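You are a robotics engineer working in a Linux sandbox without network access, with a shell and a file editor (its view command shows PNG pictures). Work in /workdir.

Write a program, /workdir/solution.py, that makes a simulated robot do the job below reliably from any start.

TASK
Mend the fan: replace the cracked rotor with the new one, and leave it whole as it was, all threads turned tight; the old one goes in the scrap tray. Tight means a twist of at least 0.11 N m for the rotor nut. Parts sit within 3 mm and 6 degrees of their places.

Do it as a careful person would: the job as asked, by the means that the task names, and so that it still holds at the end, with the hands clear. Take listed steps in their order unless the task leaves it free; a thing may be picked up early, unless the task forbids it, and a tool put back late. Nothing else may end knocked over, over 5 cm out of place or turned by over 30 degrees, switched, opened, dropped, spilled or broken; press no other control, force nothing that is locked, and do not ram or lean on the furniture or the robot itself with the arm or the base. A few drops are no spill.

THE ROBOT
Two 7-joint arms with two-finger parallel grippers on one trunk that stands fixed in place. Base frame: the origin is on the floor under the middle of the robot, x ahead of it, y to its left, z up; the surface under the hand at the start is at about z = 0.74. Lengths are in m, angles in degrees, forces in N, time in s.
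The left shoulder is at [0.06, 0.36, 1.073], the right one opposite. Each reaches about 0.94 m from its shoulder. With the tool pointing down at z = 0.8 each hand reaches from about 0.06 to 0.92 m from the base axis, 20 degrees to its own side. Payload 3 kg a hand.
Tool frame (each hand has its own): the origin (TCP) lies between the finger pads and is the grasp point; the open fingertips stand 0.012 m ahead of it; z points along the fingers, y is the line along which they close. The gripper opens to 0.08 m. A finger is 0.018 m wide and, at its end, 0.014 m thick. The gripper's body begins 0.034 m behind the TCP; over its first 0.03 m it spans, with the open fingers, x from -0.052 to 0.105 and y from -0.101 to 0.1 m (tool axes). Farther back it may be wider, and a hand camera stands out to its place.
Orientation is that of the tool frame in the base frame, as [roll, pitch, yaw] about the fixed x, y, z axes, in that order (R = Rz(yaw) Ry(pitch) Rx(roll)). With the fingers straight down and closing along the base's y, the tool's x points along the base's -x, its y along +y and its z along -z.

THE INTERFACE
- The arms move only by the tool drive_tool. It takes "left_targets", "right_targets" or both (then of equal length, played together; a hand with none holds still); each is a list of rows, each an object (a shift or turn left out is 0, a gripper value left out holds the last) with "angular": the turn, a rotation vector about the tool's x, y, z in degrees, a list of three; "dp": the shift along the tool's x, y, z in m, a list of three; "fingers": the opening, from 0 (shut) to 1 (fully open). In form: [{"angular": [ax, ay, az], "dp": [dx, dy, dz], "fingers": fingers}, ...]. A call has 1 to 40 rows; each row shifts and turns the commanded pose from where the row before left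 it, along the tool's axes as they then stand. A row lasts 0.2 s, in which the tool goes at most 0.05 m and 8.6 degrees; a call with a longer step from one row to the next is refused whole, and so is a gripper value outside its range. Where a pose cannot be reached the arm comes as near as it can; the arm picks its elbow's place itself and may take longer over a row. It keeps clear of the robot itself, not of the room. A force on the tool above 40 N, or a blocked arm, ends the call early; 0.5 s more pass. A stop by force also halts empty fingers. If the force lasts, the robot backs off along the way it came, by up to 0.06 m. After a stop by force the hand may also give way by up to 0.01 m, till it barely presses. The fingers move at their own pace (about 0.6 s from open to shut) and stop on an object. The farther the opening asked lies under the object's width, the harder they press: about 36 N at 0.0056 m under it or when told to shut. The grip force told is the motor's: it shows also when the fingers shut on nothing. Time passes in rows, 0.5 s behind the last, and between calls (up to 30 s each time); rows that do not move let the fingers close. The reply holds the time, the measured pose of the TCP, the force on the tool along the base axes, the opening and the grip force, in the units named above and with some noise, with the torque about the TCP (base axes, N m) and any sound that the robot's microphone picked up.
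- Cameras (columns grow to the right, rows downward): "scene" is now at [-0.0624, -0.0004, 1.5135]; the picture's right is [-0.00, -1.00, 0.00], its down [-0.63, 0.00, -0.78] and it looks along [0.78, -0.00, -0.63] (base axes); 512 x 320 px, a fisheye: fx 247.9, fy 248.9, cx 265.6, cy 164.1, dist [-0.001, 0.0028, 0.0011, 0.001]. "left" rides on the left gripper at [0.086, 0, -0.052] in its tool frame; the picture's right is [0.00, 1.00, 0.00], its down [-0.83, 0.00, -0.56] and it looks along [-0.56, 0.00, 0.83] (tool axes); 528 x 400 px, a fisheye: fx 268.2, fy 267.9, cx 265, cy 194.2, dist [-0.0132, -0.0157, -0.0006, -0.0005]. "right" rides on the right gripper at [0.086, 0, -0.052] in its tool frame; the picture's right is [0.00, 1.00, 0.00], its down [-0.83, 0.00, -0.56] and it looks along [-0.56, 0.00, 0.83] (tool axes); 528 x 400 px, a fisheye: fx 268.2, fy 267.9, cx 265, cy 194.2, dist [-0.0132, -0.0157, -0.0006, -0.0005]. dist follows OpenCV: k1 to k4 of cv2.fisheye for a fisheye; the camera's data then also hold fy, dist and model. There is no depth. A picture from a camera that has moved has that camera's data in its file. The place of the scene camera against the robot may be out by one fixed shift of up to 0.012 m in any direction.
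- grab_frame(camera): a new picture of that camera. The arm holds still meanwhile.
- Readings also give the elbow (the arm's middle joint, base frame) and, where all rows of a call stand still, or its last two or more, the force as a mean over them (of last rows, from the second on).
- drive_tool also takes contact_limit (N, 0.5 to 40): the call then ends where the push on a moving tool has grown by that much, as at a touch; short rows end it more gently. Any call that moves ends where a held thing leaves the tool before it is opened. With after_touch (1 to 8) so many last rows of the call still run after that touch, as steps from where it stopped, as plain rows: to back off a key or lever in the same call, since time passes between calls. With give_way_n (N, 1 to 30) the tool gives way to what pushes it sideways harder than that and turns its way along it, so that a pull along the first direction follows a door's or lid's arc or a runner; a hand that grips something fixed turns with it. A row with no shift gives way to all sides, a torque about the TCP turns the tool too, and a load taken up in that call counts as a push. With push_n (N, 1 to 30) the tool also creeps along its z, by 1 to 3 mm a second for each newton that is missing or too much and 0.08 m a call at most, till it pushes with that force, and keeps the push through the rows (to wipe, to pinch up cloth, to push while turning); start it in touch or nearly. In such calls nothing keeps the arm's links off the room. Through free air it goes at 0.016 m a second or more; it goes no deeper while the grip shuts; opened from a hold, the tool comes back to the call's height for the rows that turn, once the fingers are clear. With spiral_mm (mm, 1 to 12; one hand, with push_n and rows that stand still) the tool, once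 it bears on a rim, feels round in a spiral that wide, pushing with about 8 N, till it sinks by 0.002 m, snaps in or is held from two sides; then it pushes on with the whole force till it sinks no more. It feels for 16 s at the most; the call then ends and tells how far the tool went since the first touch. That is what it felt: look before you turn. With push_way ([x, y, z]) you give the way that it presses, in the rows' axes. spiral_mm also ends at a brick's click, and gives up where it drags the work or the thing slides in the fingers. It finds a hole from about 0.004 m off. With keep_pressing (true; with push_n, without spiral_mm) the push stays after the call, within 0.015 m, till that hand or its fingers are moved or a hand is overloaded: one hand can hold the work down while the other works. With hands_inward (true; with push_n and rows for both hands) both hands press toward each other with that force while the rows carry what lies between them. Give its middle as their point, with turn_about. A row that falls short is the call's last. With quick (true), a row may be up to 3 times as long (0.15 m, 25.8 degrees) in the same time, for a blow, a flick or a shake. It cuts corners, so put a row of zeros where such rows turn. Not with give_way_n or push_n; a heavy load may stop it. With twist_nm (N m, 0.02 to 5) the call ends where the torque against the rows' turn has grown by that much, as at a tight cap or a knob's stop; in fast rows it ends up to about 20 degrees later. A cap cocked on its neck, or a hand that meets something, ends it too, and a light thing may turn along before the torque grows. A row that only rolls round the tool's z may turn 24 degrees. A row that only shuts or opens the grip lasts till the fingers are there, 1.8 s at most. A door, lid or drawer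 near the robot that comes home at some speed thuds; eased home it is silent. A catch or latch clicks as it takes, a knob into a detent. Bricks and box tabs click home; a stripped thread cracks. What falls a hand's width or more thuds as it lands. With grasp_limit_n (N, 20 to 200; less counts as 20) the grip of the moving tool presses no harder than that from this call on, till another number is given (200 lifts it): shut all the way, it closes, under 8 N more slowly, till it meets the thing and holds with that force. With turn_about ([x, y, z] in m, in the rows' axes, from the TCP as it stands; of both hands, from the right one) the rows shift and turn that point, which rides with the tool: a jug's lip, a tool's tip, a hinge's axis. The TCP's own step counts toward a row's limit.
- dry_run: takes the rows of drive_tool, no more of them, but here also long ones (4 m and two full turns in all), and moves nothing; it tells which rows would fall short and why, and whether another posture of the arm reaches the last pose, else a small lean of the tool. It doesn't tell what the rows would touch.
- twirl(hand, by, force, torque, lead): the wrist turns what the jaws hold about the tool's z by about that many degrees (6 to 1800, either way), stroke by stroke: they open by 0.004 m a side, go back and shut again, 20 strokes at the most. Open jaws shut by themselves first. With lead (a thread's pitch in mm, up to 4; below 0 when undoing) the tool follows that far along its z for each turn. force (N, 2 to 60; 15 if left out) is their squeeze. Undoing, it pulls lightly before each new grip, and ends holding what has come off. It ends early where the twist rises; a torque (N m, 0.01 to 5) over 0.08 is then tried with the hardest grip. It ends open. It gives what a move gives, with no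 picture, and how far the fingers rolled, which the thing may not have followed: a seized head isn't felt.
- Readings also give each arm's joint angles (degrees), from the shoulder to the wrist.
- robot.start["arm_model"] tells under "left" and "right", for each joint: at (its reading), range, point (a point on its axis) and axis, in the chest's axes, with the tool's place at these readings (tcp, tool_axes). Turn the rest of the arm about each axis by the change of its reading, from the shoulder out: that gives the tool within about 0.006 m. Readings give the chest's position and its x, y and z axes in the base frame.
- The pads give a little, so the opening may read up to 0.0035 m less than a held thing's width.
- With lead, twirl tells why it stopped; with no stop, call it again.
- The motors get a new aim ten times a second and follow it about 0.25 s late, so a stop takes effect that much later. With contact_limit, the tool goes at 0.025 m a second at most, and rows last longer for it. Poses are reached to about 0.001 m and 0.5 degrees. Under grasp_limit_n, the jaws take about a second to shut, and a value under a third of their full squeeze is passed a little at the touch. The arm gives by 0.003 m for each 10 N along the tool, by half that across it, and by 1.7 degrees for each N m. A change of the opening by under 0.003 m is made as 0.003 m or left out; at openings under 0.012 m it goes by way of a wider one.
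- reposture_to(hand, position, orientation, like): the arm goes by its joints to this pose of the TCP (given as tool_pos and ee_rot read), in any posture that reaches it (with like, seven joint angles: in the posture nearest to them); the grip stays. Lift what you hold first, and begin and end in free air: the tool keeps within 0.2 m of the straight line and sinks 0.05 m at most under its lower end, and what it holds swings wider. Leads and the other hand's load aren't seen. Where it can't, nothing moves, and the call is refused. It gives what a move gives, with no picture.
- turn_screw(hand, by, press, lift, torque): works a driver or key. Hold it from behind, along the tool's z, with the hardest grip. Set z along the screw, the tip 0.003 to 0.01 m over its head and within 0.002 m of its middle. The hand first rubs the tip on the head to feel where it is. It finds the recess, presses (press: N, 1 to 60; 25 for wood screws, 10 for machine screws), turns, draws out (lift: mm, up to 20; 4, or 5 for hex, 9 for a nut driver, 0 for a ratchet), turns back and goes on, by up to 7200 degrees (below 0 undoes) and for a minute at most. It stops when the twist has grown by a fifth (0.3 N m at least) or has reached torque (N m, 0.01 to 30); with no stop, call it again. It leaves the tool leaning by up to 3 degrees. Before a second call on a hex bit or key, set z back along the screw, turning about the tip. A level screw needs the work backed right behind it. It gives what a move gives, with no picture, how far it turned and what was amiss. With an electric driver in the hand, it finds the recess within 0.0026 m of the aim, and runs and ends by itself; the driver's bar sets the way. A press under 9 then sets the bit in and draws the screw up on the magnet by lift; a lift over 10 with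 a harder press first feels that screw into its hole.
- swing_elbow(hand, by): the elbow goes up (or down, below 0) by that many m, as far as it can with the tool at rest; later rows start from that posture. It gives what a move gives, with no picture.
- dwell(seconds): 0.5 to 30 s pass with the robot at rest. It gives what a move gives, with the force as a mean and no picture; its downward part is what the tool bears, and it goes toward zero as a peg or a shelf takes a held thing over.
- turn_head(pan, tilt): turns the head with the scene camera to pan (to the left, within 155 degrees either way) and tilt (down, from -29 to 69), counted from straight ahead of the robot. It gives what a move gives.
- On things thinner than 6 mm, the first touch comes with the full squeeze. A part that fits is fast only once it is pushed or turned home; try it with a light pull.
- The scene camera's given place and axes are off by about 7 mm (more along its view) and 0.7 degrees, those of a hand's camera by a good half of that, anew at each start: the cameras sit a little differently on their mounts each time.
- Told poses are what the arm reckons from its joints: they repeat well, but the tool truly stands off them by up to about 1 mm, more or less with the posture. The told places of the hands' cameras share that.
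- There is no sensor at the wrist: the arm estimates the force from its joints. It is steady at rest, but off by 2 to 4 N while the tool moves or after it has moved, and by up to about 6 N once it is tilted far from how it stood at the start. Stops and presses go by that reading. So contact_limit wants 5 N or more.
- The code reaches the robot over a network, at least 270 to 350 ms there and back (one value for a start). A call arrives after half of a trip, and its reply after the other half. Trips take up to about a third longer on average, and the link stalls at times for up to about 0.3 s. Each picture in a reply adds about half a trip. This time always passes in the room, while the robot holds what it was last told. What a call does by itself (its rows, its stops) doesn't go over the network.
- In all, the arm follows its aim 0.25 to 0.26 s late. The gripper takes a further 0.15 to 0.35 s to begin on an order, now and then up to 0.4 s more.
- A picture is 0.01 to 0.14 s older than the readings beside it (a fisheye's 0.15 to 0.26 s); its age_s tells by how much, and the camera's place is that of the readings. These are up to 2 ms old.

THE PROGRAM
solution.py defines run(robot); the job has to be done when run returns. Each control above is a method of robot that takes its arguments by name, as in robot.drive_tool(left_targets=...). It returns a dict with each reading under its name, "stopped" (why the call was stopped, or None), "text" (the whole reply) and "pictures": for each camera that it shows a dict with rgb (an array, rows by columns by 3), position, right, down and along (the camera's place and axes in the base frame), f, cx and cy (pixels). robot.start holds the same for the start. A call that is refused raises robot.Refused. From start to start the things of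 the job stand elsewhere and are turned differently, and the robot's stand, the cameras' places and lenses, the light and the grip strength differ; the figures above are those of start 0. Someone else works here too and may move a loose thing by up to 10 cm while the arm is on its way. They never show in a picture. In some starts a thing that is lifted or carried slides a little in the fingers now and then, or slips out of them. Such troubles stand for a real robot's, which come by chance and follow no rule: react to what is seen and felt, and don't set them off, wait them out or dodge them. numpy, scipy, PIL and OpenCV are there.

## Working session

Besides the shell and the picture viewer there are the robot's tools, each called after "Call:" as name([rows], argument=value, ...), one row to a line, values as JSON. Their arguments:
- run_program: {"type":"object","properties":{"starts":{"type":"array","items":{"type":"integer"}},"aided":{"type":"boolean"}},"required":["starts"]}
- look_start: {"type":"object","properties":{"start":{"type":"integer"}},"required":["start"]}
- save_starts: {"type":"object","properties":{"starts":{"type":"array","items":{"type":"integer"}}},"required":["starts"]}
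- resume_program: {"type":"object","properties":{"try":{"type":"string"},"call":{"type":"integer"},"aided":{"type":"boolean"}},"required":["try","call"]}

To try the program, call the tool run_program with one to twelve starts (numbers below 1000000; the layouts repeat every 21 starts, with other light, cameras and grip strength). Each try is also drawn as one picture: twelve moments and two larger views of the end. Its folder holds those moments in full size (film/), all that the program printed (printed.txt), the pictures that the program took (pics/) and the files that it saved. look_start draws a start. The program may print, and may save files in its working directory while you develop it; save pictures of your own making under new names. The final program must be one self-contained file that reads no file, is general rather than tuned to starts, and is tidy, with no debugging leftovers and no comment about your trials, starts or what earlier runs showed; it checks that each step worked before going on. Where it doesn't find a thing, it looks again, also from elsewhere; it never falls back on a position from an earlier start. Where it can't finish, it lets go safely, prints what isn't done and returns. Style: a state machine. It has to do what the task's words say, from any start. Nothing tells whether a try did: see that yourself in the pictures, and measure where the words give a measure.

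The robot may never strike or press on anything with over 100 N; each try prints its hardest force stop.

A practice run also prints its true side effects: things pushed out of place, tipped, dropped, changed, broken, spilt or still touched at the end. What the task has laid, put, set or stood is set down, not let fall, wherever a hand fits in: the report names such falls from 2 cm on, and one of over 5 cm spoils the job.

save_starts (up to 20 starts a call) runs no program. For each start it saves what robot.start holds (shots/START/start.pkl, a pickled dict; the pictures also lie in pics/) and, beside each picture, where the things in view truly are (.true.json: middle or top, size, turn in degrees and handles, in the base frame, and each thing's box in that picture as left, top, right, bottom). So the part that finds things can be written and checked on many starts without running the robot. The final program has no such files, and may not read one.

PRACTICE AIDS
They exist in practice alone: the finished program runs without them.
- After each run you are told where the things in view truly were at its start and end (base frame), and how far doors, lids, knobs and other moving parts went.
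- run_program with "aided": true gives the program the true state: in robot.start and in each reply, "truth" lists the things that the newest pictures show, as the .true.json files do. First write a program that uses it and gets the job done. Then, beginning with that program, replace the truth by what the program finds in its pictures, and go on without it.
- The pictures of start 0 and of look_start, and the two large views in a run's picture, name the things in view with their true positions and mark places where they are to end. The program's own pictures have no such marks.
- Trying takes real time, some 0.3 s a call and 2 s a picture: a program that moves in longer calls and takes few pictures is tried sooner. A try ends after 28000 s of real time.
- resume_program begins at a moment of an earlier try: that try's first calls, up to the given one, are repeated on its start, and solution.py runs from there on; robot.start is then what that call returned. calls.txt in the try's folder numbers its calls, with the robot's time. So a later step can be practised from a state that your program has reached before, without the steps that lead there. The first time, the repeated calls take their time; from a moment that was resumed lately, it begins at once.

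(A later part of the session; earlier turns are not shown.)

```bash
cd /workdir && cat src/c_vision.py
```

```text
# ---------------------------------------------------------------- vision

def ramp(value, low, high):
    return np.clip((value - low) / (high - low), 0, 1)


# How well a pixel fits a colour, from the logarithms of its red and its blue over its green.
TINTS = {
    'red': lambda r, b: ramp(r, 0.33, 0.6),
    'green': lambda r, b: ramp(-r, 0.08, 0.25) * ramp(-b, -0.15, -0.03),
    'blue': lambda r, b: ramp(b, 0.06, 0.22),
    'ochre': lambda r, b: ramp(-b - r, 0.08, 0.24) * ramp(r, 0.0, 0.08),
    'cream': lambda r, b: ramp(-r, -0.15, -0.07) * ramp(r, -0.16, -0.08),
    'grey': lambda r, b: ramp(b - r, -0.26, -0.1) * ramp(r, -0.22, -0.12),
    'wood': lambda r, b: ramp(r, 0.06, 0.12) * ramp(-r, -0.5, -0.4) * ramp(b + r, -0.2, -0.12) * ramp(-b, 0.02, 0.08),
}
EDGE_COLOURS = np.array([[0.2, 0.35, 0.1], [1.0, -1.0, 0.0], [0.4, 0.4, -0.8]], np.float32)


def sample(image, uv):
    uv = np.asarray(uv, np.float32)
    return cv2.remap(image, uv[..., 0], uv[..., 1], cv2.INTER_LINEAR)


class View:
    """A hand camera's picture, with the place it was taken from."""

    def __init__(self, picture, tool, opening, mount):
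        self.picture, self.tool = picture, tool
        axes = np.column_stack([picture[key] for key in ('right', 'down', 'along')])
        self.told = Pose(picture['position'], Rotation.from_matrix(axes).as_matrix())
        self.camera, self.calibrated = self.told @ (mount or Pose()), mount is not None
        rgb = np.asarray(picture['rgb'], np.float32)
        height, width = rgb.shape[:2]
        housing = rgb[-16:, np.r_[width // 5:width * 3 // 10, width * 7 // 10:width * 4 // 5]]
        white = np.median(housing.reshape(-1, 3), axis=0) + 1
        rgb = rgb * (white[1] / white)
        self.colours = rgb @ EDGE_COLOURS.T
        logs = np.log(cv2.GaussianBlur(rgb, (0, 0), 0.8) + 4)
        self.chroma = logs[..., 0] - logs[..., 1], logs[..., 2] - logs[..., 1]
        self.tints = {}
        self.clear = self.unhidden(height, width, opening)

    def unhidden(self, height, width, opening):
        """1 where neither the lens barrel nor the gripper hides the scene."""
        mask = np.zeros((height, width), np.float32)
        cv2.circle(mask, (round(self.picture['cx']), round(self.picture['cy'])), round(self.picture['f']), 1, -1)
        edge = self.project(self.tool([(0.034, y, -0.031) for y in np.linspace(-0.1, 0.1, 15)]))
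        cv2.fillPoly(mask, [np.vstack([edge, [(width, height), (0, height)]]).astype(np.int32)], 0)
        for side in (-1, 1):
            for section in zip(FINGER[:-1], FINGER[1:]):
                corners = [(x, side * (opening / 2 + y), z)
                           for z, inner, outer in section for y in (inner, outer) for x in (-0.0105, 0.0105)]
                cv2.fillConvexPoly(mask, cv2.convexHull(self.project(self.tool(corners)).astype(np.int32)), 0)
        return mask

    def in_tool_frame(self):
        view = copy.copy(self)
        view.camera = self.tool.inverse() @ self.camera
        return view

    def tint(self, name):
        if name not in self.tints:
            self.tints[name] = TINTS[name](*self.chroma).astype(np.float32)
        return self.tints[name]

    def project(self, points, camera=None):
        camera, lens = camera or self.camera, self.picture
        local = (points - camera.p) @ camera.R
        across = np.maximum(np.hypot(local[..., 0], local[..., 1]), 1e-9)
        angle = np.arctan2(across, local[..., 2])
        bent = angle * np.polyval([*lens['dist'][::-1], 1], np.minimum(angle, 1.3) ** 2)
        return local[..., :2] * (bent / across)[..., None] * [lens['f'], lens['fy']] + [lens['cx'], lens['cy']]

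    def from_above(self, tint, cells, z):
        """A tint as it lies on a level grid at height z, and where that grid is seen."""
        uv = self.project(cells + UP * z)
        seen = sample(self.clear, uv)
        return sample(self.tint(tint), uv) * seen, seen

    def outline(self, shape, pose, spacing=3.0):
        """Points along a shape's visible silhouette: in its frame, in the picture, their normals and tints."""
        loops = []
        for tint, points in shape:
            rays = unit(pose(points) - self.camera.p)
            middle = unit(rays.mean(axis=0))
            right = unit(np.cross(middle, self.camera.R[:, 1] + 1e-4))
            flat = np.column_stack([rays @ right, rays @ np.cross(middle, right)]) / (rays @ middle)[:, None]
            order = cv2.convexHull(flat.astype(np.float32), returnPoints=False)[:, 0]
            loop = points[np.append(order, order[0])]
            length = np.append(0, np.linalg.norm(np.diff(self.project(pose(loop)), axis=0), axis=1).cumsum())
            stops = np.linspace(0, length[-1], int(np.clip(length[-1] / spacing, 12, 300)), endpoint=False)
            loop = np.column_stack([np.interp(stops, length, column) for column in loop.T])
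            loops.append((tint, loop, self.project(pose(loop))))
        found = []
        for tint, loop, uv in loops:
            if tint is None:
                continue
            free = self.clear.copy()
            for other, _, cover in loops:
                if cover is not uv and (other == tint or tint == 'grey'):
                    cv2.fillPoly(free, [cover.round().astype(np.int32)], 0)
            along = unit(np.roll(uv, -1, axis=0) - np.roll(uv, 1, axis=0))
            normal = np.column_stack([along[:, 1], -along[:, 0]])
            seen = sample(free, [uv, uv + 2 * normal]).min(axis=0) > 0.99
            if seen.any():
                found.append((tint, loop[seen], uv[seen], normal[seen]))
        return found

    def edges(self, shape, pose, reach):
        """For points of the silhouette, the edge found within reach pixels and how sure it is."""
        steps = np.arange(-reach - 1.5, reach + 1.6, 0.5)
        found = [np.zeros((0, 8))]
        for tint, points, uv, normal in self.outline(shape, pose):
            line = uv[:, None] + steps[:, None] * normal[:, None]
            beside = normal[:, None, ::-1] * [1, -1]
            inside = sum(sample(self.tint(tint), line + k * beside) for k in (-1, 0, 1)) / 3
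            if reach > 3:
                slope = inside[:, :-4] - inside[:, 4:]
                sure = ramp(slope.max(axis=1), 0.15, 0.45)
            else:
                colour = sum(sample(self.colours, line + k * beside) for k in (-1, 0, 1)) / 3
                contrast = colour[:, :4].mean(axis=1) - colour[:, -4:].mean(axis=1)
                level = np.einsum('nkc,nc->nk', colour, unit(contrast))
                slope = level[:, :-4] + level[:, 1:-3] - level[:, 3:-1] - level[:, 4:]
                sure = ramp(slope.max(axis=1), 5, 20) * ramp(inside[:, :5].max(axis=1), 0.1, 0.5)
            offsets = steps[2:-2]
            peak = 1 + (slope * (1 - 0.4 * (offsets / offsets[-1]) ** 2))[:, 1:-1].argmax(axis=1)
            before, top, after = (slope[np.arange(len(uv)), peak + k] for k in (-1, 0, 1))
            shift = offsets[peak] + np.clip(0.25 * (after - before) / np.maximum(2 * top - before - after, 1e-6), -0.5, 0.5)
            found.append(np.column_stack([points, uv + shift[:, None] * normal, normal, sure]))
        return np.split(np.vstack(found), [3, 5, 7], axis=1)


# How far a fit may shift (m) and turn (degrees) a thing, or a camera on its mount.
STANDING = np.array([0.01, 0.01, 0, 0, 0, 10])
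ROUGH = np.array([0.01, 0.01, 0.005, 0, 0, 10])
FREE = np.array([0.004, 0.004, 0.004, 4, 4, 4])
HELD = np.array([0.003, 0.0005, 0.003, 1, 4, 4])
MOUNT = np.array([0.004, 0.004, 0.004, 0.4, 0.4, 0.4])


def fit(views, shape, pose, slack, mount=None, reaches=(9, 6, 4, 2.5, 1.5, 1.5)):
    """Lay a shape's silhouette on the edges in the views, and correct the camera's mount too if one is given.

    Gives the pose, the share of the silhouette that lies on edges, and the mount.
    """
    scale = np.concatenate([slack, MOUNT * (mount is not None)])
    loose = np.flatnonzero(scale)
    state = np.zeros(12)

    def misses(state, edges):
        step = state * scale
        moved, seat = pose.nudged(step[:6]), mount and mount.nudged(step[6:])
        return np.concatenate([((view.project(moved(points), seat and view.told @ seat) - uv) * normal).sum(axis=1)
                               for view, (points, uv, normal, _) in zip(views, edges)])

    for reach in reaches:
        edges = [view.edges(shape, pose.nudged((state * scale)[:6]), reach) for view in views]
        sure = np.concatenate([edge[3][:, 0] for edge in edges])
        if len(sure) < 12:
            return pose, 0.0, mount
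        for _ in range(3):
            miss = misses(state, edges)
            slopes = np.column_stack([(misses(state + 0.01 * np.eye(12)[k], edges) - miss) / 0.01 for k in loose])
            weight = sure / (1 + (miss / (0.4 * reach)) ** 2) ** 2 / reach ** 2
            normal = slopes.T @ (slopes * weight[:, None]) + np.eye(len(loose))
            state[loose] -= np.linalg.solve(normal, slopes.T @ (miss * weight) + state[loose])
        for view in views if mount else ():
            view.camera = view.told @ mount.nudged((state * scale)[6:])
    step = state * scale
    return pose.nudged(step[:6]), np.mean((sure > 0.3) & (np.abs(misses(state, edges)) < 0.9)), mount and mount.nudged(step[6:])


def grid(middle, radius, cell):
    steps = np.arange(-round(radius / cell), round(radius / cell) + 1) * cell
    x, y = np.meshgrid(middle[0] + steps, middle[1] + steps, indexing='ij')
    return np.stack([x, y, np.zeros_like(x)], axis=-1)


def guesses(view, kind, near, radius, z, cell=0.003):
    """The likeliest upright poses at height z within radius of a point, going by the kind's marks."""
    margin = math.ceil(0.15 / cell)
    cells = grid(near, radius + margin * cell, cell)
    inner = cells[margin:-margin, margin:-margin]
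    size = len(inner)
    yaws = np.arange(0, kind.period or 1, 6)
    score = np.zeros((len(yaws), size, size), np.float32)
    for tint, points, weight in kind.marks:
        image, seen = view.from_above(tint, cells, z + points[0, 2])
        image = (image + 0.4 * (1 - seen)) * (weight / len(points))
        for layer, yaw in zip(score, yaws):
            for i, j, _ in (points @ spin(yaw).T / cell).round().astype(int) + margin:
                layer += image[i:i + size, j:j + size]
    best = score.max(axis=0)
    for _ in range(5):
        i, j = np.unravel_index(best.argmax(), best.shape)
        if best[i, j] < 0.25:
            return
        yield upright(inner[i, j], z, yaws[score[:, i, j].argmax()])
        best[np.linalg.norm(inner - inner[i, j], axis=-1) < 0.02] = 0


def find(view, kind, expected, radius):
    """Poses in which things of a kind stand upright, as high as expected and within radius of it; the nearest first."""
    found = []
    for guess in [expected, *guesses(view, kind, expected.p, radius, expected.p[2])]:
        for slack in (STANDING, ROUGH) if view.calibrated else (ROUGH,):
            pose, match, _ = fit([view], kind.shape, guess, slack)
            around = view.project(pose(np.vstack([points for _, points, _ in kind.marks])))
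            if match > (0.5 if sample(view.clear, [around]).mean() > 0.75 else 0.75 if guess is expected else 1):
                found.append((apart(pose.p, expected.p) - 0.1 * match, pose.at(expected.p[2])))
                break
    return [pose for _, pose in sorted(found, key=lambda entry: entry[0])]


def tumbled_guesses(views, kind, near, radius, cell=0.004):
    """The likeliest poses, at any height and turned any way, within radius of a point; the best first."""
    cells, heights = grid(near, radius + kind.radius, cell), np.arange(TABLE - 0.02, TABLE + 0.24, cell)
    volumes = {}
    for tint in {tint for tint, _, _ in kind.marks}:
        total, seen = sum(np.stack([view.from_above(tint, cells, z) for z in heights], axis=-1) for view in views)
        volumes[tint] = total / np.maximum(seen, len(views) - 1)
    corner, last = cells[0, 0] + UP * heights[0], np.array(total.shape) - 1
    hull = kind.hull[::4]

    def merit(p, R):
        score = -50 * np.maximum(TABLE - 0.003 - p[:, 2] - (R[:, 2] @ hull.T).min(axis=1), 0)
        for tint, points, weight in kind.marks:
            index = np.clip((p[:, None] + points @ R.swapaxes(1, 2) - corner) / cell + 0.5, 0, last).astype(int)
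            score += weight * volumes[tint][tuple(index.T)].mean(axis=0)
        return score

    random = np.random.default_rng(0)
    tint, points, _ = kind.marks[0]
    odds = volumes[tint].astype(float).ravel() ** 6 + 1e-12
    voxels = np.column_stack(np.unravel_index(random.choice(len(odds), 150000, p=odds / odds.sum()), total.shape))
    R = Rotation.random(len(voxels), random).as_matrix()
    p = corner + voxels * cell - np.einsum('nij,nj->ni', R, random.choice(points, len(R)))
    for count, shift in [(4000, 0.006)] * 12 + [(1500, 0.002)] * 12:
        score = merit(p, R)
        keep = score.argsort()[::-1][:count]
        p, R, score = p[keep], R[keep], score[keep]
        trial = (p + random.normal(0, shift, p.shape),
                 Rotation.from_rotvec(random.normal(0, 20 * shift, p.shape)).as_matrix() @ R)
        better = merit(*trial) > score
        p[better], R[better] = trial[0][better], trial[1][better]
    middles = p + R @ points.mean(axis=0)
    for _ in range(30):
        best = score.argmax()
        if score[best] < 0.25:
            return
        yield Pose(p[best], R[best])
        close = np.linalg.norm(middles - middles[best], axis=1) < 0.02
        score[close] -= np.where(R[close, :, 2] @ R[best, :, 2] > 0.8, 1, 0.02)


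def find_tumbled(views, kind, near, radius):
    """Poses in which things of a kind lie any way up within radius of a point, seen from all round; the best first."""
    fits = [fit(views, kind.shape, guess, FREE, reaches=(12, 9, 6, 4, 4, 2.5, 1.5, 1.5))
            for guess in tumbled_guesses(views, kind, near, radius)]
    return [pose for pose, match, _ in sorted(fits, key=lambda result: -result[1]) if match > 0.5]
```

```bash
cd /workdir && cat src/d_reach.py src/e_arm.py
```

```text
# ---------------------------------------------------------------- reach and clearance

SHOULDER = {'left': np.array([0.06, 0.36, 1.073]), 'right': np.array([0.06, -0.36, 1.073])}
SIGN = {'left': 1, 'right': -1}
FINGERS_DOWN = np.diag([-1.0, 1.0, -1.0])
REST = {side: Pose([0.5, 0.42 * sign, 1.04], FINGERS_DOWN) for side, sign in SIGN.items()}
FULL_SPAN = 0.709
CRUISE = TABLE + 0.24
WITHIN_BOTH = np.array([0.6, 0.12, TABLE])

# Balls (x, y, z, radius) in the tool frame that cover the gripper, its camera and the wrist; the fingers come last.
HAND = np.array([(0, y, z, 0.027) for y in np.linspace(-0.08, 0.08, 7) for z in (-0.056, -0.085)]
                + [(x, y, -0.122, 0.025) for x in (-0.015, 0.015) for y in (-0.07, 0.07)]
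                + [(0.093, 0, -0.063, 0.021), (0.06, 0, -0.08, 0.015), (-0.032, 0, -0.062, 0.028)]
                + [(0, 0, z, 0.048) for z in (-0.13, -0.17, -0.21, -0.25)]
                + [(0, y, -0.025, 0.018) for y in (-0.022, 0.022)])


def attitude(yaw=0.0, lean=0.0, roll=0.0):
    """Fingers down with the camera on the robot's side, then rolled, leaned forward and turned to a bearing."""
    return spin(yaw) @ rotation([0, -lean, 0]) @ spin(roll) @ FINGERS_DOWN


def outward(side, point):
    return bearing(point - SHOULDER[side])


def tip_depth(R):
    """How far the lowest corner of the fingertips lies under the TCP."""
    return np.abs(R[..., 2, :]) @ [0.009, 0.014, 0.012]


def dot(a, b):
    return (a * b).sum(axis=-1, keepdims=True)


class Posture:
    """How an arm stands, elbow up, for one tool pose or for arrays of them."""

    def __init__(self, side, p, R):
        self.side, self.p, self.R = side, p, R
        z = R[..., 2]
        flange = p - 0.207 * z
        self.forearm = unit(SHOULDER[side] - flange)
        for _ in range(3):
            offset = unit(self.forearm - dot(self.forearm, z) * z)
            self.wrist = flange + 0.088 * offset
            span = np.linalg.norm(SHOULDER[side] - self.wrist, axis=-1, keepdims=True)
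            line = (SHOULDER[side] - self.wrist) / span
            rise = np.arccos(np.minimum(1, (span ** 2 + 0.3928 ** 2 - 0.3266 ** 2) / (2 * span * 0.3928))) + 0.211
            self.forearm = line * np.cos(rise) + unit(UP - line[..., 2:] * line) * np.sin(rise)
        self.span = span[..., 0]
        self.bend = np.degrees(np.arccos(np.clip(-dot(self.forearm, z), -1, 1)))[..., 0]
        self.hinge = unit(np.cross(self.forearm, z))
        self.twist = np.degrees(np.arccos(np.clip(dot(self.hinge, unit(np.cross(UP, self.forearm))), -1, 1)))[..., 0]
        roll = np.degrees(np.arctan2(dot(offset, R[..., 1]), dot(offset, R[..., 0])))[..., 0] * SIGN[side]
        self.roll = wrap(roll + 45) - 45

    def reachable(self, barely=False):
        span, roll = (FULL_SPAN + 0.002, 160) if barely else (FULL_SPAN, 158)
        return (self.span < span) & (self.bend > 20) & (self.twist < 115) & (np.abs(self.roll + 45) < roll)

    def balls(self):
        """Balls that cover the forearm and the hand; the fingers come last."""
        arm = [self.wrist + self.forearm * d for d in np.arange(0, 0.3, 0.05)]
        arm += [self.wrist + self.forearm * d + self.hinge * SIGN[self.side] * 0.075 for d in np.arange(0, 0.16, 0.05)]
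        centres = np.concatenate([np.stack(arm, -2), self.p[..., None, :] + HAND[:, :3] @ self.R.swapaxes(-1, -2)], -2)
        radii = np.broadcast_to(np.append([0.056] * len(arm), HAND[:, 3]), centres.shape[:-1])
        return np.concatenate([centres, radii[..., None]], -1)


def postures(side, poses):
    return Posture(side, np.array([pose.p for pose in poses]), np.array([pose.R for pose in poses]))


def gap(many, one):
    """The least room between each set of balls in `many` and the set `one`."""
    room = (cdist(many[..., :3].reshape(-1, 3), one[:, :3]) - one[:, 3]).min(axis=1)
    return (room.reshape(many.shape[:-1]) - many[..., 3]).min(axis=-1)


def clearance(balls, columns):
    """The least room between each set of balls and the table with columns (x, y, radius, top) on it."""
    x, y, z, radius = np.moveaxis(balls, -1, 0)
    room = [np.hypot(np.maximum(np.hypot(x - cx, y - cy) - r, 0), np.maximum(z - top, 0)) for cx, cy, r, top in columns]
    return (np.min([z - TABLE, *room], axis=0) - radius).min(axis=-1)


def route(side, start, targets, step=0.04, swing=8.0, roll=None):
    """Tool poses, a row apart, through the targets; the wrist goes the way round that its range allows."""
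    poses = []
    roll = Posture(side, start.p, start.R).roll if roll is None else roll
    for target in targets:
        axis = np.cross(start.R[:, 2], target.R[:, 2])
        tilt = unit(axis) * math.degrees(math.atan2(np.linalg.norm(axis), start.R[:, 2] @ target.R[:, 2]))
        twist = bearing(((rotation(tilt) @ start.R).T @ target.R)[:, 0])
        end_roll = Posture(side, target.p, target.R).roll
        if -205 < end_roll < 115:
            wanted = (roll - end_roll) * SIGN[side]
            twist = wanted + wrap(twist - wanted)
        shift = target.p - start.p
        count = max(1, math.ceil(max(np.linalg.norm(shift) / step, math.hypot(*tilt, twist) / swing) - 0.01))
        poses += [Pose(start.p + shift * t, rotation(tilt * t) @ start.R @ spin(twist * t))
                  for t in np.arange(1, count + 1) / count]
        start, roll = target, end_roll
    return poses


def steadying_holds(centre, columns):
    """Ways for the shut right hand to bear down on the guard: the spots, from its centre, and the postures."""
    spots = np.vstack([UP * 0.184, ring(0.042, 0.171, 18), ring(0.065, 0.169, 18)])
    turns = np.array([attitude(outward('right', centre) + yaw, lean, roll) for yaw in range(-60, 61, 12)
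                      for lean in (30, 40, 50, 60, 70, 78) for roll in range(-180, 180, 20)])
    spots, turns = np.repeat(spots, len(turns), axis=0), np.tile(turns, (len(spots), 1, 1))
    tips = centre + spots + UP * (tip_depth(turns) + 0.012 * turns[:, 2, 2])[:, None]
    hold = Posture('right', tips - 0.012 * turns[..., 2], turns)
    balls = hold.balls()
    good = (hold.reachable() & (hold.bend > 30) & (np.abs(hold.roll + 45) < 140)
            & (clearance(balls[:, :-2], columns) > 0.008) & (clearance(balls, columns) > -0.003))
    return spots[good], Posture('right', hold.p[good], turns[good])


def unlike(holds, merit, count=8):
    """The holds with the most merit, leaving out those turned much like a better one."""
    merit = merit.copy()
    for _ in range(count):
        best = merit.argmax()
        if merit[best] > 0:
            yield Pose(holds.p[best], holds.R[best])
            merit[(holds.R * holds.R[best]).sum(axis=(1, 2)) > 2.7] = 0


def plan_pulls(centre, clip, columns):
    """Grips on a clip, each with holds for the right hand; those that pull hardest without tipping the fan first."""
    spots, holds = steadying_holds(centre, columns)
    balls = holds.balls()
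    press, weight, footing = 30, 14, 0.134
    pulls = np.arange(0, 40, 0.25)
    moments = np.linalg.norm(press * spots[:, None, :2] - pulls[:, None] * (clip - centre)[:2], axis=2)
    strongest = np.minimum(0.25 * (moments < footing * (weight + press - pulls)).sum(axis=1), 29)
    plans = {}
    for skew, flip, lean in itertools.product((0, -16, 16), (0, 180), (0, -5, 5, -10, 10, -14, 14, -18, 18)):
        R = attitude(bearing(clip - centre) + skew + flip, lean)
        grip = Posture('left', clip + UP * (0.002 + tip_depth(R)), R)
        if grip.reachable() and len(spots) and clearance(grip.balls()[:-2], columns) > 0.004:
            room = gap(balls, grip.balls())
            strain = 0.04 * (abs(lean) + abs(skew)) + 0.3 * np.maximum(holds.twist - 105, 0)
            merit = (strongest + 120 * np.minimum(room, 0.03) - strain) * (room > 0.015)
            if merit.max() > plans.get((skew, flip), [0])[0]:
                plans[skew, flip] = merit.max(), Pose(grip.p, R), unlike(holds, merit)
    return [plan[1:] for plan in sorted(plans.values(), key=lambda plan: -plan[0])]


def plan_approach(grip, hover, columns):
    """Stations by which the right hand gets from its rest to a pose beside the left hand with the most room."""
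    left = Posture('left', grip.p, grip.R).balls()

    def room(stations, start=REST['right']):
        way = postures('right', route('right', start, stations, step=0.015))
        balls = way.balls()
        free = np.minimum(gap(balls, left), 0.01 + clearance(balls[:, :-2], columns))
        tips = clearance(np.column_stack([way.p, np.full(len(way.p), 0.016)])[:, None], columns)
        return -np.sum(np.exp(-np.minimum(free, 0.015 + tips) / 0.008)) - 0.1 * np.sum(~way.reachable())

    direct = route('right', REST['right'], [hover])
    turns = [direct[round((len(direct) - 1) * share)].R for share in (0.6, 0.8, 1)]
    nears = [hover + polar(0.05, a, z) for a in range(-220, 0, 20) for z in (0.0, 0.015, 0.035)]
    ways = [[Pose(near.p + polar(r, a, 0.02), R), near, hover]
            for near in sorted(nears, key=lambda near: room([hover], near))[-4:]
            for r in (0.08, 0.15) for a in (-180, -155, -130, -100, -70) for R in turns]
    return max(ways, key=room)


# ---------------------------------------------------------------- the arms

class Setback(Exception):
    """A step did not work; it may on another try."""


class Arm:
    """One arm: its readings, the pose that it was last sent to, and what it holds."""

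    def __init__(self, robot, side):
        self.robot, self.side = robot, side
        self.mount = self.load = self.hold = None
        self.snapped = False
        self.read(robot.start)
        self.aim = self.pose

    def read(self, reply):
        def own(name):
            return reply[f'{self.side}_{name}']
        self.pose = Pose(own('tool_pos'), Rotation.from_euler('xyz', own('ee_rot'), degrees=True).as_matrix())
        self.force, self.torque = np.array(own('force')), own('moment')[2]
        self.opening, self.squeeze, self.roll = own('opening'), own('grasp_force'), own('joint angles')[6]
        self.stopped, self.text = reply.get('stopped') or '', reply.get('text') or ''
        self.snapped |= 'snap' in self.text

    def play(self, rows, **limits):
        """Drive the rows; True if all of them ran."""
        for first in range(0, len(rows), 40):
            self.read(self.robot.drive_tool(**{f'{self.side}_targets': rows[first:first + 40]}, **limits))
            if self.stopped or 'out of reach' in self.text:
                return False
        return True

    def rows(self, targets, step):
        poses = [self.aim] + route(self.side, self.aim, targets, step, roll=self.roll)
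        changes = [before.inverse() @ after for before, after in zip(poses, poses[1:])]
        return [{'dp': change.p.tolist(), 'angular': Rotation.from_matrix(change.R).as_rotvec(degrees=True).tolist()}
                for change in changes]

    def can_go(self, *targets):
        rows = self.rows(targets, 0.04)
        return len(rows) <= 40 and 'fall short' not in self.robot.dry_run(**{f'{self.side}_targets': rows})['text']

    def grips(self, kind):
        return abs(self.opening - kind.width) < 0.0035

    def mind_load(self):
        part = self.load
        if part is None:
            return
        held = self.opening > part.kind.width - 0.004
        if held or self.stopped:
            part.pose = self.pose @ self.hold
        if not held:
            part.astray, self.load, self.aim = True, None, self.pose
            raise Setback(f'the {part.name} slipped out of the fingers')

    def halted(self):
        reason = self.stopped or 'out of reach'
        self.read(self.robot.dwell(seconds=0.8))
        self.aim = self.pose
        self.mind_load()
        raise Setback(f'the {self.side} arm stopped: {reason}')

    def move(self, *targets, width=None, step=0.04, still=0):
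        rows = self.rows(targets, step)
        if width is not None:
            rows[len(rows) // 2]['fingers'] = width / 0.08
        if not self.play(rows + [{}] * still):
            self.halted()
        self.aim = targets[-1]
        self.mind_load()

    def within_reach(self, pose):
        posture = Posture(self.side, pose.p, pose.R)
        return pose + unit((SHOULDER[self.side] - pose.p) * [1, 1, 0]) * 1.1 * max(0, posture.span - 0.7)

    def travel(self, target, width=None, still=2):
        """Go to a pose by way of a height that clears everything on the table."""
        near = apart(self.aim.p, target.p) < 0.015 and np.trace(self.aim.R.T @ target.R) > 2.95
        overhead = [self.within_reach(pose.at(max(pose.p[2], CRUISE))) for pose in (self.aim, target)]
        self.move(*([] if near else overhead), target, width=width, still=still)

    def settle(self, target):
        """Go to a nearby pose, taking out half of the error that the readings show."""
        self.aim = self.aim + (self.pose.p - self.aim.p) / 2
        self.feel(target, limit=10, step=0.005)

    def feel(self, target, limit=6, step=0.002):
        """Move straight toward a pose till something is touched; True if something was."""
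        if self.play(self.rows([target], step), contact_limit=limit):
            self.aim = target
        elif 'as much as was asked' in self.stopped:
            way = unit(target.p - self.aim.p)
            self.aim = self.aim + way * (way @ (self.pose.p - self.aim.p))
        else:
            self.halted()
        self.mind_load()
        return bool(self.stopped)

    def sink(self, z, beyond=0.0, step=0.002):
        """Go down to height z, or up to `beyond` lower, yielding to side pushes; gives how far above z it ends."""
        for _ in range(5):
            before = self.pose.p[2]
            if not self.feel(self.aim.at(z - beyond), step=step):
                break
            if self.pose.p[2] < z + 0.002 or self.pose.p[2] > before - 0.0007:
                break
            self.move(self.aim + 1.5 * (self.pose.p - self.aim.p) * [1, 1, 0])
        return self.pose.p[2] - z

    def seek(self):
        """Feel round in a spiral till the load slips on."""
        self.play([{}] * 10, push_n=8, spiral_mm=3)
        self.aim = self.pose
        self.mind_load()

    def bear_down(self, target, force, stride):
        """Touch down at about a pose, and press straight down till the force is reached or something snaps home."""
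        idle, self.snapped = self.force, False
        if not self.feel(target + UP * -0.012, limit=7):
            raise Setback(f'the {self.side} hand met nothing to press on')
        for _ in range(8):
            push = self.force - idle
            if push[2] > force - 2 or self.snapped:
                break
            self.move(self.aim + [*push[:2] * 0.0002, max(-stride, (push[2] - force) * 0.0005)], step=0.0015)

    def jaws(self, width):
        self.play([{'fingers': width / 0.08}])

    def take(self, part):
        self.load, self.hold = part, self.pose.inverse() @ part.pose
        self.hold.p[1] = 0

    def release(self, margin=0.012, away=UP * 0.03):
        self.mind_load()
        self.load = None
        self.jaws(min(0.08, self.opening + margin))
        self.move(self.aim + away, step=0.015)

    def twirl(self, by, force, **options):
        self.load = None
        self.read(self.robot.twirl(hand=self.side, by=by, force=force, lead=math.copysign(THREAD_PITCH_MM, by), **options))
        self.aim = self.pose

    def look(self):
        return View(self.robot.grab_frame(camera=self.side)['pictures'][self.side], self.pose, self.opening, self.mount)

    def look_at(self, point, z=CRUISE + 0.02, turn=0):
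        yaw = outward(self.side, point) + turn
        self.travel(self.within_reach(Pose(point - polar(0.025, yaw), attitude(yaw)).at(z)), width=0.08)
        return self.look()

    def look_round(self, point, z=CRUISE + 0.01):
        return [self.look_at(point, z + rise, turn * SIGN[self.side])
                for turn, rise in ((75, 0), (-10, 0.05), (-95, -0.01), (-180, 0.02))]

    def calibrate(self, thing):
        """Find how the camera sits on the hand, by looking at one thing from all round."""
        views = self.look_round(thing.pose.p)
        pose, match, mount = fit(views, thing.kind.shape, thing.pose, STANDING, Pose(),
                                 reaches=(16, 12, 9, 6, 4, 2.5, 1.5, 1.5))
        if match < 0.6:
            raise Setback(f'the views of the {thing.name} do not agree')
        thing.pose, self.mount = pose, mount
        return views
```

```bash
cd /workdir && cat src/f_bench.py src/g_rescue.py
```

```text
# ---------------------------------------------------------------- handling things

@dataclass(eq=False)
class Thing:
    name: str
    kind: Kind
    seat: Pose = None      # where it belongs, in the fan's frame
    pose: Pose = None      # where it was last seen or held
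    astray: bool = False   # it may have fallen, and lie any way up
    done: bool = False     # it has been put where it is to stay

    def seen_at(self, pose):
        """Take a new pose, turned to the look-alike that is nearest to the old one."""
        if self.pose and self.kind.period:
            change = pose.yaw - self.pose.yaw
            pose = Pose(pose.p, pose.R @ spin(wrap(change, self.kind.period) - change))
        self.pose = pose


ALL_ROUND = range(0, 360, 15)
LEANS = (0, *(sign * lean for lean in (3, 6, 9, 12, 15, 18, 24, 30, 36, 42, 48) for sign in (1, -1)))
LOOKOUTS = {'left': [(0.62, 0.3), (0.62, 0.0), (0.78, 0.35), (0.62, 0.6), (0.45, 0.3)],
            'right': [(0.62, -0.2), (0.62, 0.08), (0.78, -0.15), (0.62, -0.5), (0.45, -0.2)]}


class Bench:
    """The things on the table, and the ways to find, pick up, set down and fit them."""

    CELL = 0.005

    def __init__(self, robot):
        self.setbacks = Setback, robot.Refused
        self.left, self.right = Arm(robot, 'left'), Arm(robot, 'right')
        self.fan, self.tray = Thing('fan', SHUT_FAN), Thing('scrap tray', TRAY)
        self.clips = [Thing('clip', CLIP, Pose(stud + UP * CLIP_SEAT)) for stud in STUDS]
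        self.guard = Thing('guard', GUARD, Pose(UP * GUARD_SEAT))
        self.nut = Thing('nut', NUT, Pose(UP * NUT_SEAT))
        self.old = Thing('cracked rotor', OLD_ROTOR, Pose(UP * ROTOR_SEAT))
        self.new = Thing('new rotor', NEW_ROTOR, Pose(UP * ROTOR_SEAT))
        self.things = [self.fan, self.tray, self.guard, self.nut, self.old, self.new, *self.clips]
        self.fan_home = Thing('place of the fan', SHUT_FAN)
        self.cells = grid((0.7, 0.15), 0.7, self.CELL)
        self.bare = np.zeros(self.cells.shape[:2], bool)

    def use(self, arm):
        """Clear the other arm out of the way."""
        other = self.right if arm is self.left else self.left
        if other.aim is not REST[other.side]:
            other.travel(REST[other.side], still=0)
        return arm

    def place_of(self, part):
        return self.fan.pose @ part.seat

    def on_table(self, thing):
        return thing.pose is not None and thing.pose.p[2] < TABLE + 0.05

    def others(self, part):
        return [thing for thing in self.things if thing is not part and self.on_table(thing)]

    def where(self, thing):
        """A thing's pose; a part that sits on the fan has gone along with it."""
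        return self.place_of(thing) if thing.pose and not (thing.astray or self.on_table(thing)) else thing.pose

    def obstacles(self, part):
        others = [thing for thing in self.things if thing is not part and thing.pose]
        return [column for thing in others for column in thing.kind.columns(self.where(thing))]

    def note_bare_table(self, view):
        self.bare |= cv2.blur(view.from_above('wood', self.cells, TABLE)[0], (3, 3)) > 0.6

    def claim(self, thing, poses):
        """Give a thing the first of the poses that is not a twin's; True if there is one."""
        twins = [other for other in self.things if other.kind is thing.kind and other is not thing and not other.astray]
        for pose in poses:
            if all(apart(pose.p, self.where(twin).p) > 0.014 for twin in twins):
                thing.seen_at(pose)
                return True
        return False

    def spot(self, view, thing, radius, z=None):
        """Look in a view for a thing standing within radius of where it was; True if it is there."""
        expected = thing.pose or Pose(view.tool.p)
        return self.claim(thing, find(view, thing.kind, upright(expected.p, z or expected.p[2], expected.yaw), radius))

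    def locate(self, arm, thing):
        """Look for a thing where it was, and then from other places over the table."""
        self.use(arm)
        thing.pose = self.where(thing)
        lookouts = (arm.look_at(np.array([x, y, 0]), CRUISE + 0.08) for x, y in LOOKOUTS[arm.side])
        while True:
            if thing.pose:
                view = arm.look_at(thing.pose.p)
                self.note_bare_table(view)
                if self.spot(view, thing, 0.02) or self.spot(view, thing, 0.2, TABLE):
                    return view
            if not any(self.spot(view, thing, 0.45, TABLE) for view in lookouts):
                thing.astray = thing.seat is not None and thing.pose is not None
                raise Setback(f'the {thing.name} is not to be seen')

    def calibrate(self, arm, thing):
        if arm.mount is None:
            self.locate(arm, thing)
            for view in arm.calibrate(thing):
                self.note_bare_table(view)

    def follow_fan(self, view):
        pose, match, _ = fit([view], self.fan.kind.shape, self.fan.pose, STANDING)
        if match > 0.5:
            self.fan.pose = pose
        return match > 0.5

    def costs(self, arm, poses, part, barely=False):
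        """How awkward each tool pose is for handling a part; infinite if out of reach or obstructed."""
        stand = postures(arm.side, poses)
        balls = stand.balls()[:, :-2]
        room = clearance(balls, self.obstacles(part))
        overhang = (balls[..., 0] + balls[..., 3]).max(axis=1) - stand.p[:, 0]
        lean = np.degrees(np.arccos(np.clip(-stand.R[:, 2, 2], -1, 1)))
        stretch = np.maximum(stand.span - 0.698, 0)
        cost = lean + 0.02 * np.abs(stand.roll) + 30 * overhang + 1500 * stretch - 400 * np.minimum(room, 0.025)
        above = Posture(arm.side, stand.p + UP * 0.05, stand.R)
        return np.where(stand.reachable(barely) & above.reachable(barely) & (room > (0.003 if barely else 0.006)), cost, np.inf)

    def easiest(self, arm, poses, part, barely=False):
        costs = self.costs(arm, poses, part, barely) if poses else []
        return poses[np.argmin(costs)] if np.isfinite(costs).any() else None

    def grip_on(self, arm, part, point, leans=(0,), yaws=ALL_ROUND):
        """The easiest grip on a part that stands at a point, or None."""
        turns = [attitude(yaw, lean) for lean in leans for yaw in yaws]
        return self.easiest(arm, [Pose(point + UP * (part.kind.grip - 0.012 + tip_depth(R)), R) for R in turns], part)

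    def leans_at(self, arm, part, point, yaws=ALL_ROUND):
        """The leans of the hand with which it can stand a part at a point."""
        return [lean for lean in LEANS if abs(lean) <= 30 and self.grip_on(arm, part, point, [lean], yaws)]

    def obtain(self, arm, part, leans=(0,), turns=ALL_ROUND):
        """Pick a part up with the hand at one of the given turns from it; if need be, move it nearer first."""
        for _ in range(3):
            self.locate(arm, part)
            grip = self.grip_on(arm, part, part.pose.p, leans, [part.pose.yaw + turn for turn in turns])
            if grip:
                return self.pick(arm, part, grip)
            self.ferry(part, arm, leans)
        raise Setback(f'the {part.name} is out of reach')

    def handiest(self, part):
        """The arm that can grip a part with the least lean, or None."""
        grips = {arm: self.grip_on(arm, part, part.pose.p, LEANS) for arm in (self.left, self.right)}
        return min(filter(grips.get, grips), key=lambda arm: grips[arm].R[2, 2], default=None)

    def ferry(self, part, taker, leans=(0,)):
        """Move a part to where an arm can take it, unless it lies there already."""
        if self.grip_on(taker, part, part.pose.p, leans):
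            return
        arm = self.handiest(part)
        if arm:
            self.calibrate(arm, part)
            self.locate(arm, part)
        grip = arm and self.grip_on(arm, part, part.pose.p, LEANS)
        if not grip:
            raise Setback(f'the {part.name} is out of reach')
        self.pick(arm, part, grip)
        self.park(arm, taker)

    def pick(self, arm, part, grip):
        expected = part.pose.p
        arm.travel(grip + UP * 0.04, width=part.kind.width + 0.022)
        if not self.spot(arm.look(), part, 0.015):
            raise Setback(f'the {part.name} is no longer where it was')
        grip = grip + (part.pose.p - expected)
        arm.settle(grip + UP * 0.02)
        if arm.sink(grip.p[2], step=0.004) > 0.003:
            part.astray = True
            raise Setback(f'the fingers did not get round the {part.name}')
        self.grasp(arm, part)
        arm.take(part)
        arm.move(arm.aim + UP * (0.02 if self.on_table(part) else 0.045), step=0.005)
        away = (part.pose.p - self.fan.pose.p) * [1, 1, 0]
        overlap = part.kind.radius + self.fan.kind.radius - np.linalg.norm(away)
        if expected[2] < TABLE + 0.01 and overlap > 0:
            arm.move(arm.within_reach(arm.aim + unit(away) * overlap), step=0.01)

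    def grasp(self, arm, part):
        arm.jaws(0)
        if not arm.grips(part.kind):
            arm.jaws(part.kind.width + 0.012)
            part.astray = True
            raise Setback(f'the fingers missed the {part.name}')

    def check_hold(self, arm, view):
        """See how the load sits in the fingers."""
        view, shape = view.in_tool_frame(), arm.load.kind.shape
        hold, match, _ = fit([view], shape, arm.hold, HELD)
        if match > 0.4:
            arm.hold = hold
        arm.mind_load()

    def propped(self, arm, tilt):
        """The tool pose that has the load touch down at the origin, tilted so that the hand leans less."""
        tool = arm.hold.inverse()
        turn = Pose(R=rotation(-math.copysign(tilt, tool.R[2, 0]) * tool.R[:, 1]))
        return turn @ tool + UP * -turn(arm.load.kind.hull)[:, 2].min()

    def carrying(self, arm, point, z, yaws=ALL_ROUND, tilt=0):
        """The easiest tool pose that stands the load at a point, or None."""
        tool = self.propped(arm, tilt)
        return self.easiest(arm, [upright(point, z, yaw) @ tool for yaw in yaws], arm.load, barely=True)

    def free_spots(self, part, near):
        """Places on the bare table with room for a part, the nearest to a point first."""
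        bare = cv2.morphologyEx(self.bare.astype(np.uint8), cv2.MORPH_CLOSE, np.ones((7, 7), np.uint8))
        room = cv2.distanceTransform(bare, cv2.DIST_L2, 5)[::4, ::4] * self.CELL
        spots = self.cells[::4, ::4][room > max(part.kind.radius + 0.012, 0.06)] + UP * TABLE
        for thing in self.others(part) + [self.fan_home] * (part is not self.fan):
            least = max(part.kind.radius + thing.kind.radius + 0.015, 0.058)
            spots = spots[np.linalg.norm((spots - thing.pose.p)[:, :2], axis=1) > least]
        return spots[np.linalg.norm((spots - near)[:, :2], axis=1).argsort()]

    def park(self, arm, *takers):
        """Set the load down on the table, where the first of the given arms that can will take it up again."""
        part = arm.load
        if part in (self.old, self.new):
            offset = (-0.12, -0.22, 0)
        else:
            offset = (-0.04, 0.46 if part is self.guard else 0.25, 0)
        spots = self.free_spots(part, self.fan.pose.p + offset)
        for tilt, taker, reach in itertools.product(range(0, 181, 10), takers or [arm], (0.74, 0.82)):
            handy = [spot for spot in spots if max(apart(spot, SHOULDER[one.side]) for one in (arm, taker)) < reach]
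            for spot in handy[:150]:
                tool = self.carrying(arm, spot, TABLE, tilt=tilt)
                if tool and self.grip_on(taker, part, spot + polar(0.01, outward(taker.side, spot))):
                    return self.set_down(arm, tool, tilt)
        raise Setback(f'there is no room for the {part.name}')

    def set_down(self, arm, tool, tilt=0):
        part, place = arm.load, tool @ self.propped(arm, tilt).inverse()
        arm.travel(tool + UP * 0.035)
        self.check_hold(arm, arm.look())
        tool = place @ self.propped(arm, tilt)
        arm.feel(tool + UP * 0.008, step=0.004)
        if arm.sink(tool.p[2], beyond=0.012, step=0.0015) > 0.007:
            arm.move(tool + UP * 0.05, step=0.01)
            self.bare &= np.linalg.norm((self.cells - place.p)[..., :2], axis=-1) > 0.03
            raise Setback(f'the {part.name} met something on its way down')
        arm.release(away=(0.02 + part.kind.radius) * -tool.R[:, 2] if tilt else UP * 0.03)
        part.pose, part.astray = upright(part.pose.p, place.p[2], part.pose.yaw), part.astray or tilt > 0

    def free_hands(self):
        """Set down what is carried, and let go of anything else."""
        for arm in (self.right, self.left):
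            if arm.load:
                self.park(self.use(arm))
            elif arm.squeeze > 5 and arm.opening > 0.001:
                arm.release()

    def slide_fan(self, place):
        """Take the fan by the guard's knob, ease its weight and slide it to a place on the table."""
        arm = self.left
        self.locate(arm, self.fan)
        shift = place.p - self.fan.pose.p
        grip = self.grip_on(arm, self.guard, self.place_of(self.guard).p, yaws=bearing(shift) + np.array([-90, 90]))
        if grip is None:
            raise Setback('the fan is out of reach')
        arm.travel(grip + UP * 0.02, width=GUARD.width + 0.022, still=0)
        arm.feel(grip, step=0.004)
        self.grasp(arm, self.guard)
        there = place @ self.fan.pose.inverse() @ grip
        arm.move(grip + UP * 0.005, there + UP * 0.005, there, step=0.005)
        arm.release()
        self.fan.pose = place
        self.locate(arm, self.fan)

    def put_fan_back(self):
        home, now = self.fan_home.pose, self.fan.pose
        if home and self.fan.kind is SHUT_FAN and (apart(home.p, now.p) > 0.02 or abs(wrap(home.yaw - now.yaw)) > 12):
            self.slide_fan(home)

    def thread_on(self, part, top, yaws, short=0.0):
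        """Lower the held part over the shaft or studs that end at `top`, to `short` above its seat."""
        arm, place = self.left, self.place_of(part)
        rise = top - part.seat.p[2]
        tool = self.carrying(arm, place.p, place.p[2], yaws)
        if tool is None:
            raise Setback(f'the place for the {part.name} is out of reach')
        place = upright(place.p, place.p[2], (tool @ arm.hold).yaw)
        arm.travel(tool + UP * (rise + 0.03))
        self.check_hold(arm, arm.look())
        tool = place @ arm.hold.inverse()
        arm.settle(tool + UP * (rise + 0.003))
        home = tool.p[2] + short
        if arm.sink(home, beyond=0.012) > 0.0035:
            arm.seek()
        if not home - 0.007 < arm.pose.p[2] < home + 0.0035:
            arm.move(tool + UP * (rise + 0.03), step=0.005)
            part.astray = True
            raise Setback(f'the {part.name} did not come to its seat')


# ---------------------------------------------------------------- fallen parts

class Rescue(Bench):
    """The ways to get back a part that has slipped out of the fingers."""

    def recover(self):
        for part in self.things:
            for _ in range(4):
                if part.astray:
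                    self.search(part)
                    part.astray = not self.stands_properly(part)
                if part.astray:
                    self.stand_up(part)
            if part.astray:
                raise Setback(f'the {part.name} does not stand upright')

    def nearer_arm(self, point):
        arms = [arm for arm in (self.left, self.right) if arm.mount]
        return self.use(min(arms, key=lambda arm: apart(point, SHOULDER[arm.side])))

    def search(self, part):
        """Look from all round at where a part fell, then at other places, and at last at the part from close by."""
        places = [np.array([x, y, 0]) for x, y in LOOKOUTS['left'] + LOOKOUTS['right']]
        for place in sorted([part.pose.p, *places], key=lambda place: apart(place, part.pose.p)):
            views = self.nearer_arm(place).look_round(place, CRUISE + 0.04)
            if self.claim(part, find_tumbled(views, part.kind, place, 0.25)):
                views = self.close_views(self.nearer_arm(part.pose.p), part)
                if self.claim(part, find_tumbled(views, part.kind, part.pose.p, 0.025)):
                    return
        raise Setback(f'the {part.name} is lost')

    def close_views(self, arm, part):
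        views = []
        top = part.pose(part.kind.hull)[:, 2].max()
        for quarter in (75, -15, -105, -180):
            yaw = outward(arm.side, part.pose.p) + quarter * SIGN[arm.side]
            poses = [Pose(part.pose.p - polar(0.015, yaw + turn), attitude(yaw + turn)).at(top + rise)
                     for rise in np.arange(0.025 + part.kind.radius / 3, 0.25, 0.025) for turn in (0, -25, 25)]
            free = np.isfinite(self.costs(arm, poses, part)) & (self.finger_room(poses, 0.08, part) > 0.008)
            if free.any():
                arm.travel(poses[free.argmax()], width=0.08)
            views.append(arm.look() if free.any() else arm.look_at(part.pose.p, turn=quarter * SIGN[arm.side] / 2))
        return views

    def finger_room(self, poses, opening, part):
        fingers = [(0, side * (opening / 2 + y), z) for side in (-1, 1) for y, z in ((0.007, 0.003), (0.013, -0.016))]
        balls = np.array([np.column_stack([pose(fingers), np.full(4, 0.009)]) for pose in poses])
        return clearance(balls, self.obstacles(part))

    def stands_properly(self, part):
        """Whether a part stands upright on the table, in the tray or on its seat."""
        pose, seat = part.pose, self.place_of(part)
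        if apart(pose.p, seat.p) < 0.003:
            z, play = seat.p[2], 0.01 if part is self.nut else 0.003
        else:
            z, play = TRAY_FLOOR if apart(pose.p, self.tray.pose.p) < 0.08 else TABLE, 0.003
        if pose.tilt > (25 if part.kind.small else 4) or abs(pose.p[2] - z) > play:
            return False
        part.pose = upright(pose.p, z, pose.yaw)
        return True

    def tumbled_grips(self, part):
        """Grips across the axis of a part that lies anyhow, each with its angle to the usual grip."""
        kind, pose = part.kind, part.pose
        frame = spin(bearing(pose.R[:, 2])) @ rotation([0, pose.tilt, 0])
        floor = max(TABLE, pose(kind.hull)[:, 2].min())
        for yaw, lean in itertools.product(ALL_ROUND, range(-180, 180, 6)):
            R = frame @ attitude(yaw, lean)
            depth = tip_depth(attitude(yaw, lean))
            if R[2, 2] > -0.6:
                continue
            if kind.small:
                grip = Pose(pose(UP * 0.009), R)
                if abs(R[2, 1]) < 0.1:
                    yield grip.at(floor + 0.002 + tip_depth(R)), abs(lean)
            elif not 40 < abs(lean) < 150:
                yield Pose(pose(UP * (kind.grip - 0.012 + depth if abs(lean) < 90 else 0.004 - depth)), R), abs(lean)

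    def stand_up(self, part):
        """Pick a part up as it lies, and set it on the table as nearly upright as the hand allows."""
        grips, skews = zip(*self.tumbled_grips(part))
        opening = part.kind.width + 0.012
        room = self.finger_room(grips, opening, part)
        arm = self.nearer_arm(part.pose.p)
        costs = 0.3 * self.costs(arm, grips, part) + skews + np.where(room > -0.003, -3000 * np.minimum(room, 0.004), np.inf)
        if not np.isfinite(costs.min()):
            raise Setback(f'the fingers cannot get at the {part.name}')
        grip = grips[costs.argmin()]
        arm.travel(grip + 0.035 * unit(UP - grip.R[2, 1] * grip.R[:, 1]), width=opening)
        arm.feel(grip)
        self.grasp(arm, part)
        arm.take(part)
        if arm.feel(arm.aim + UP * 0.05, limit=9, step=0.004):
            arm.release()
            raise Setback(f'the {part.name} is caught')
        arm.move(arm.within_reach(arm.aim.at(CRUISE + 0.03)), still=2)
        self.check_hold(arm, arm.look())
        self.park(arm, self.right if part is self.old else self.left, arm)
```

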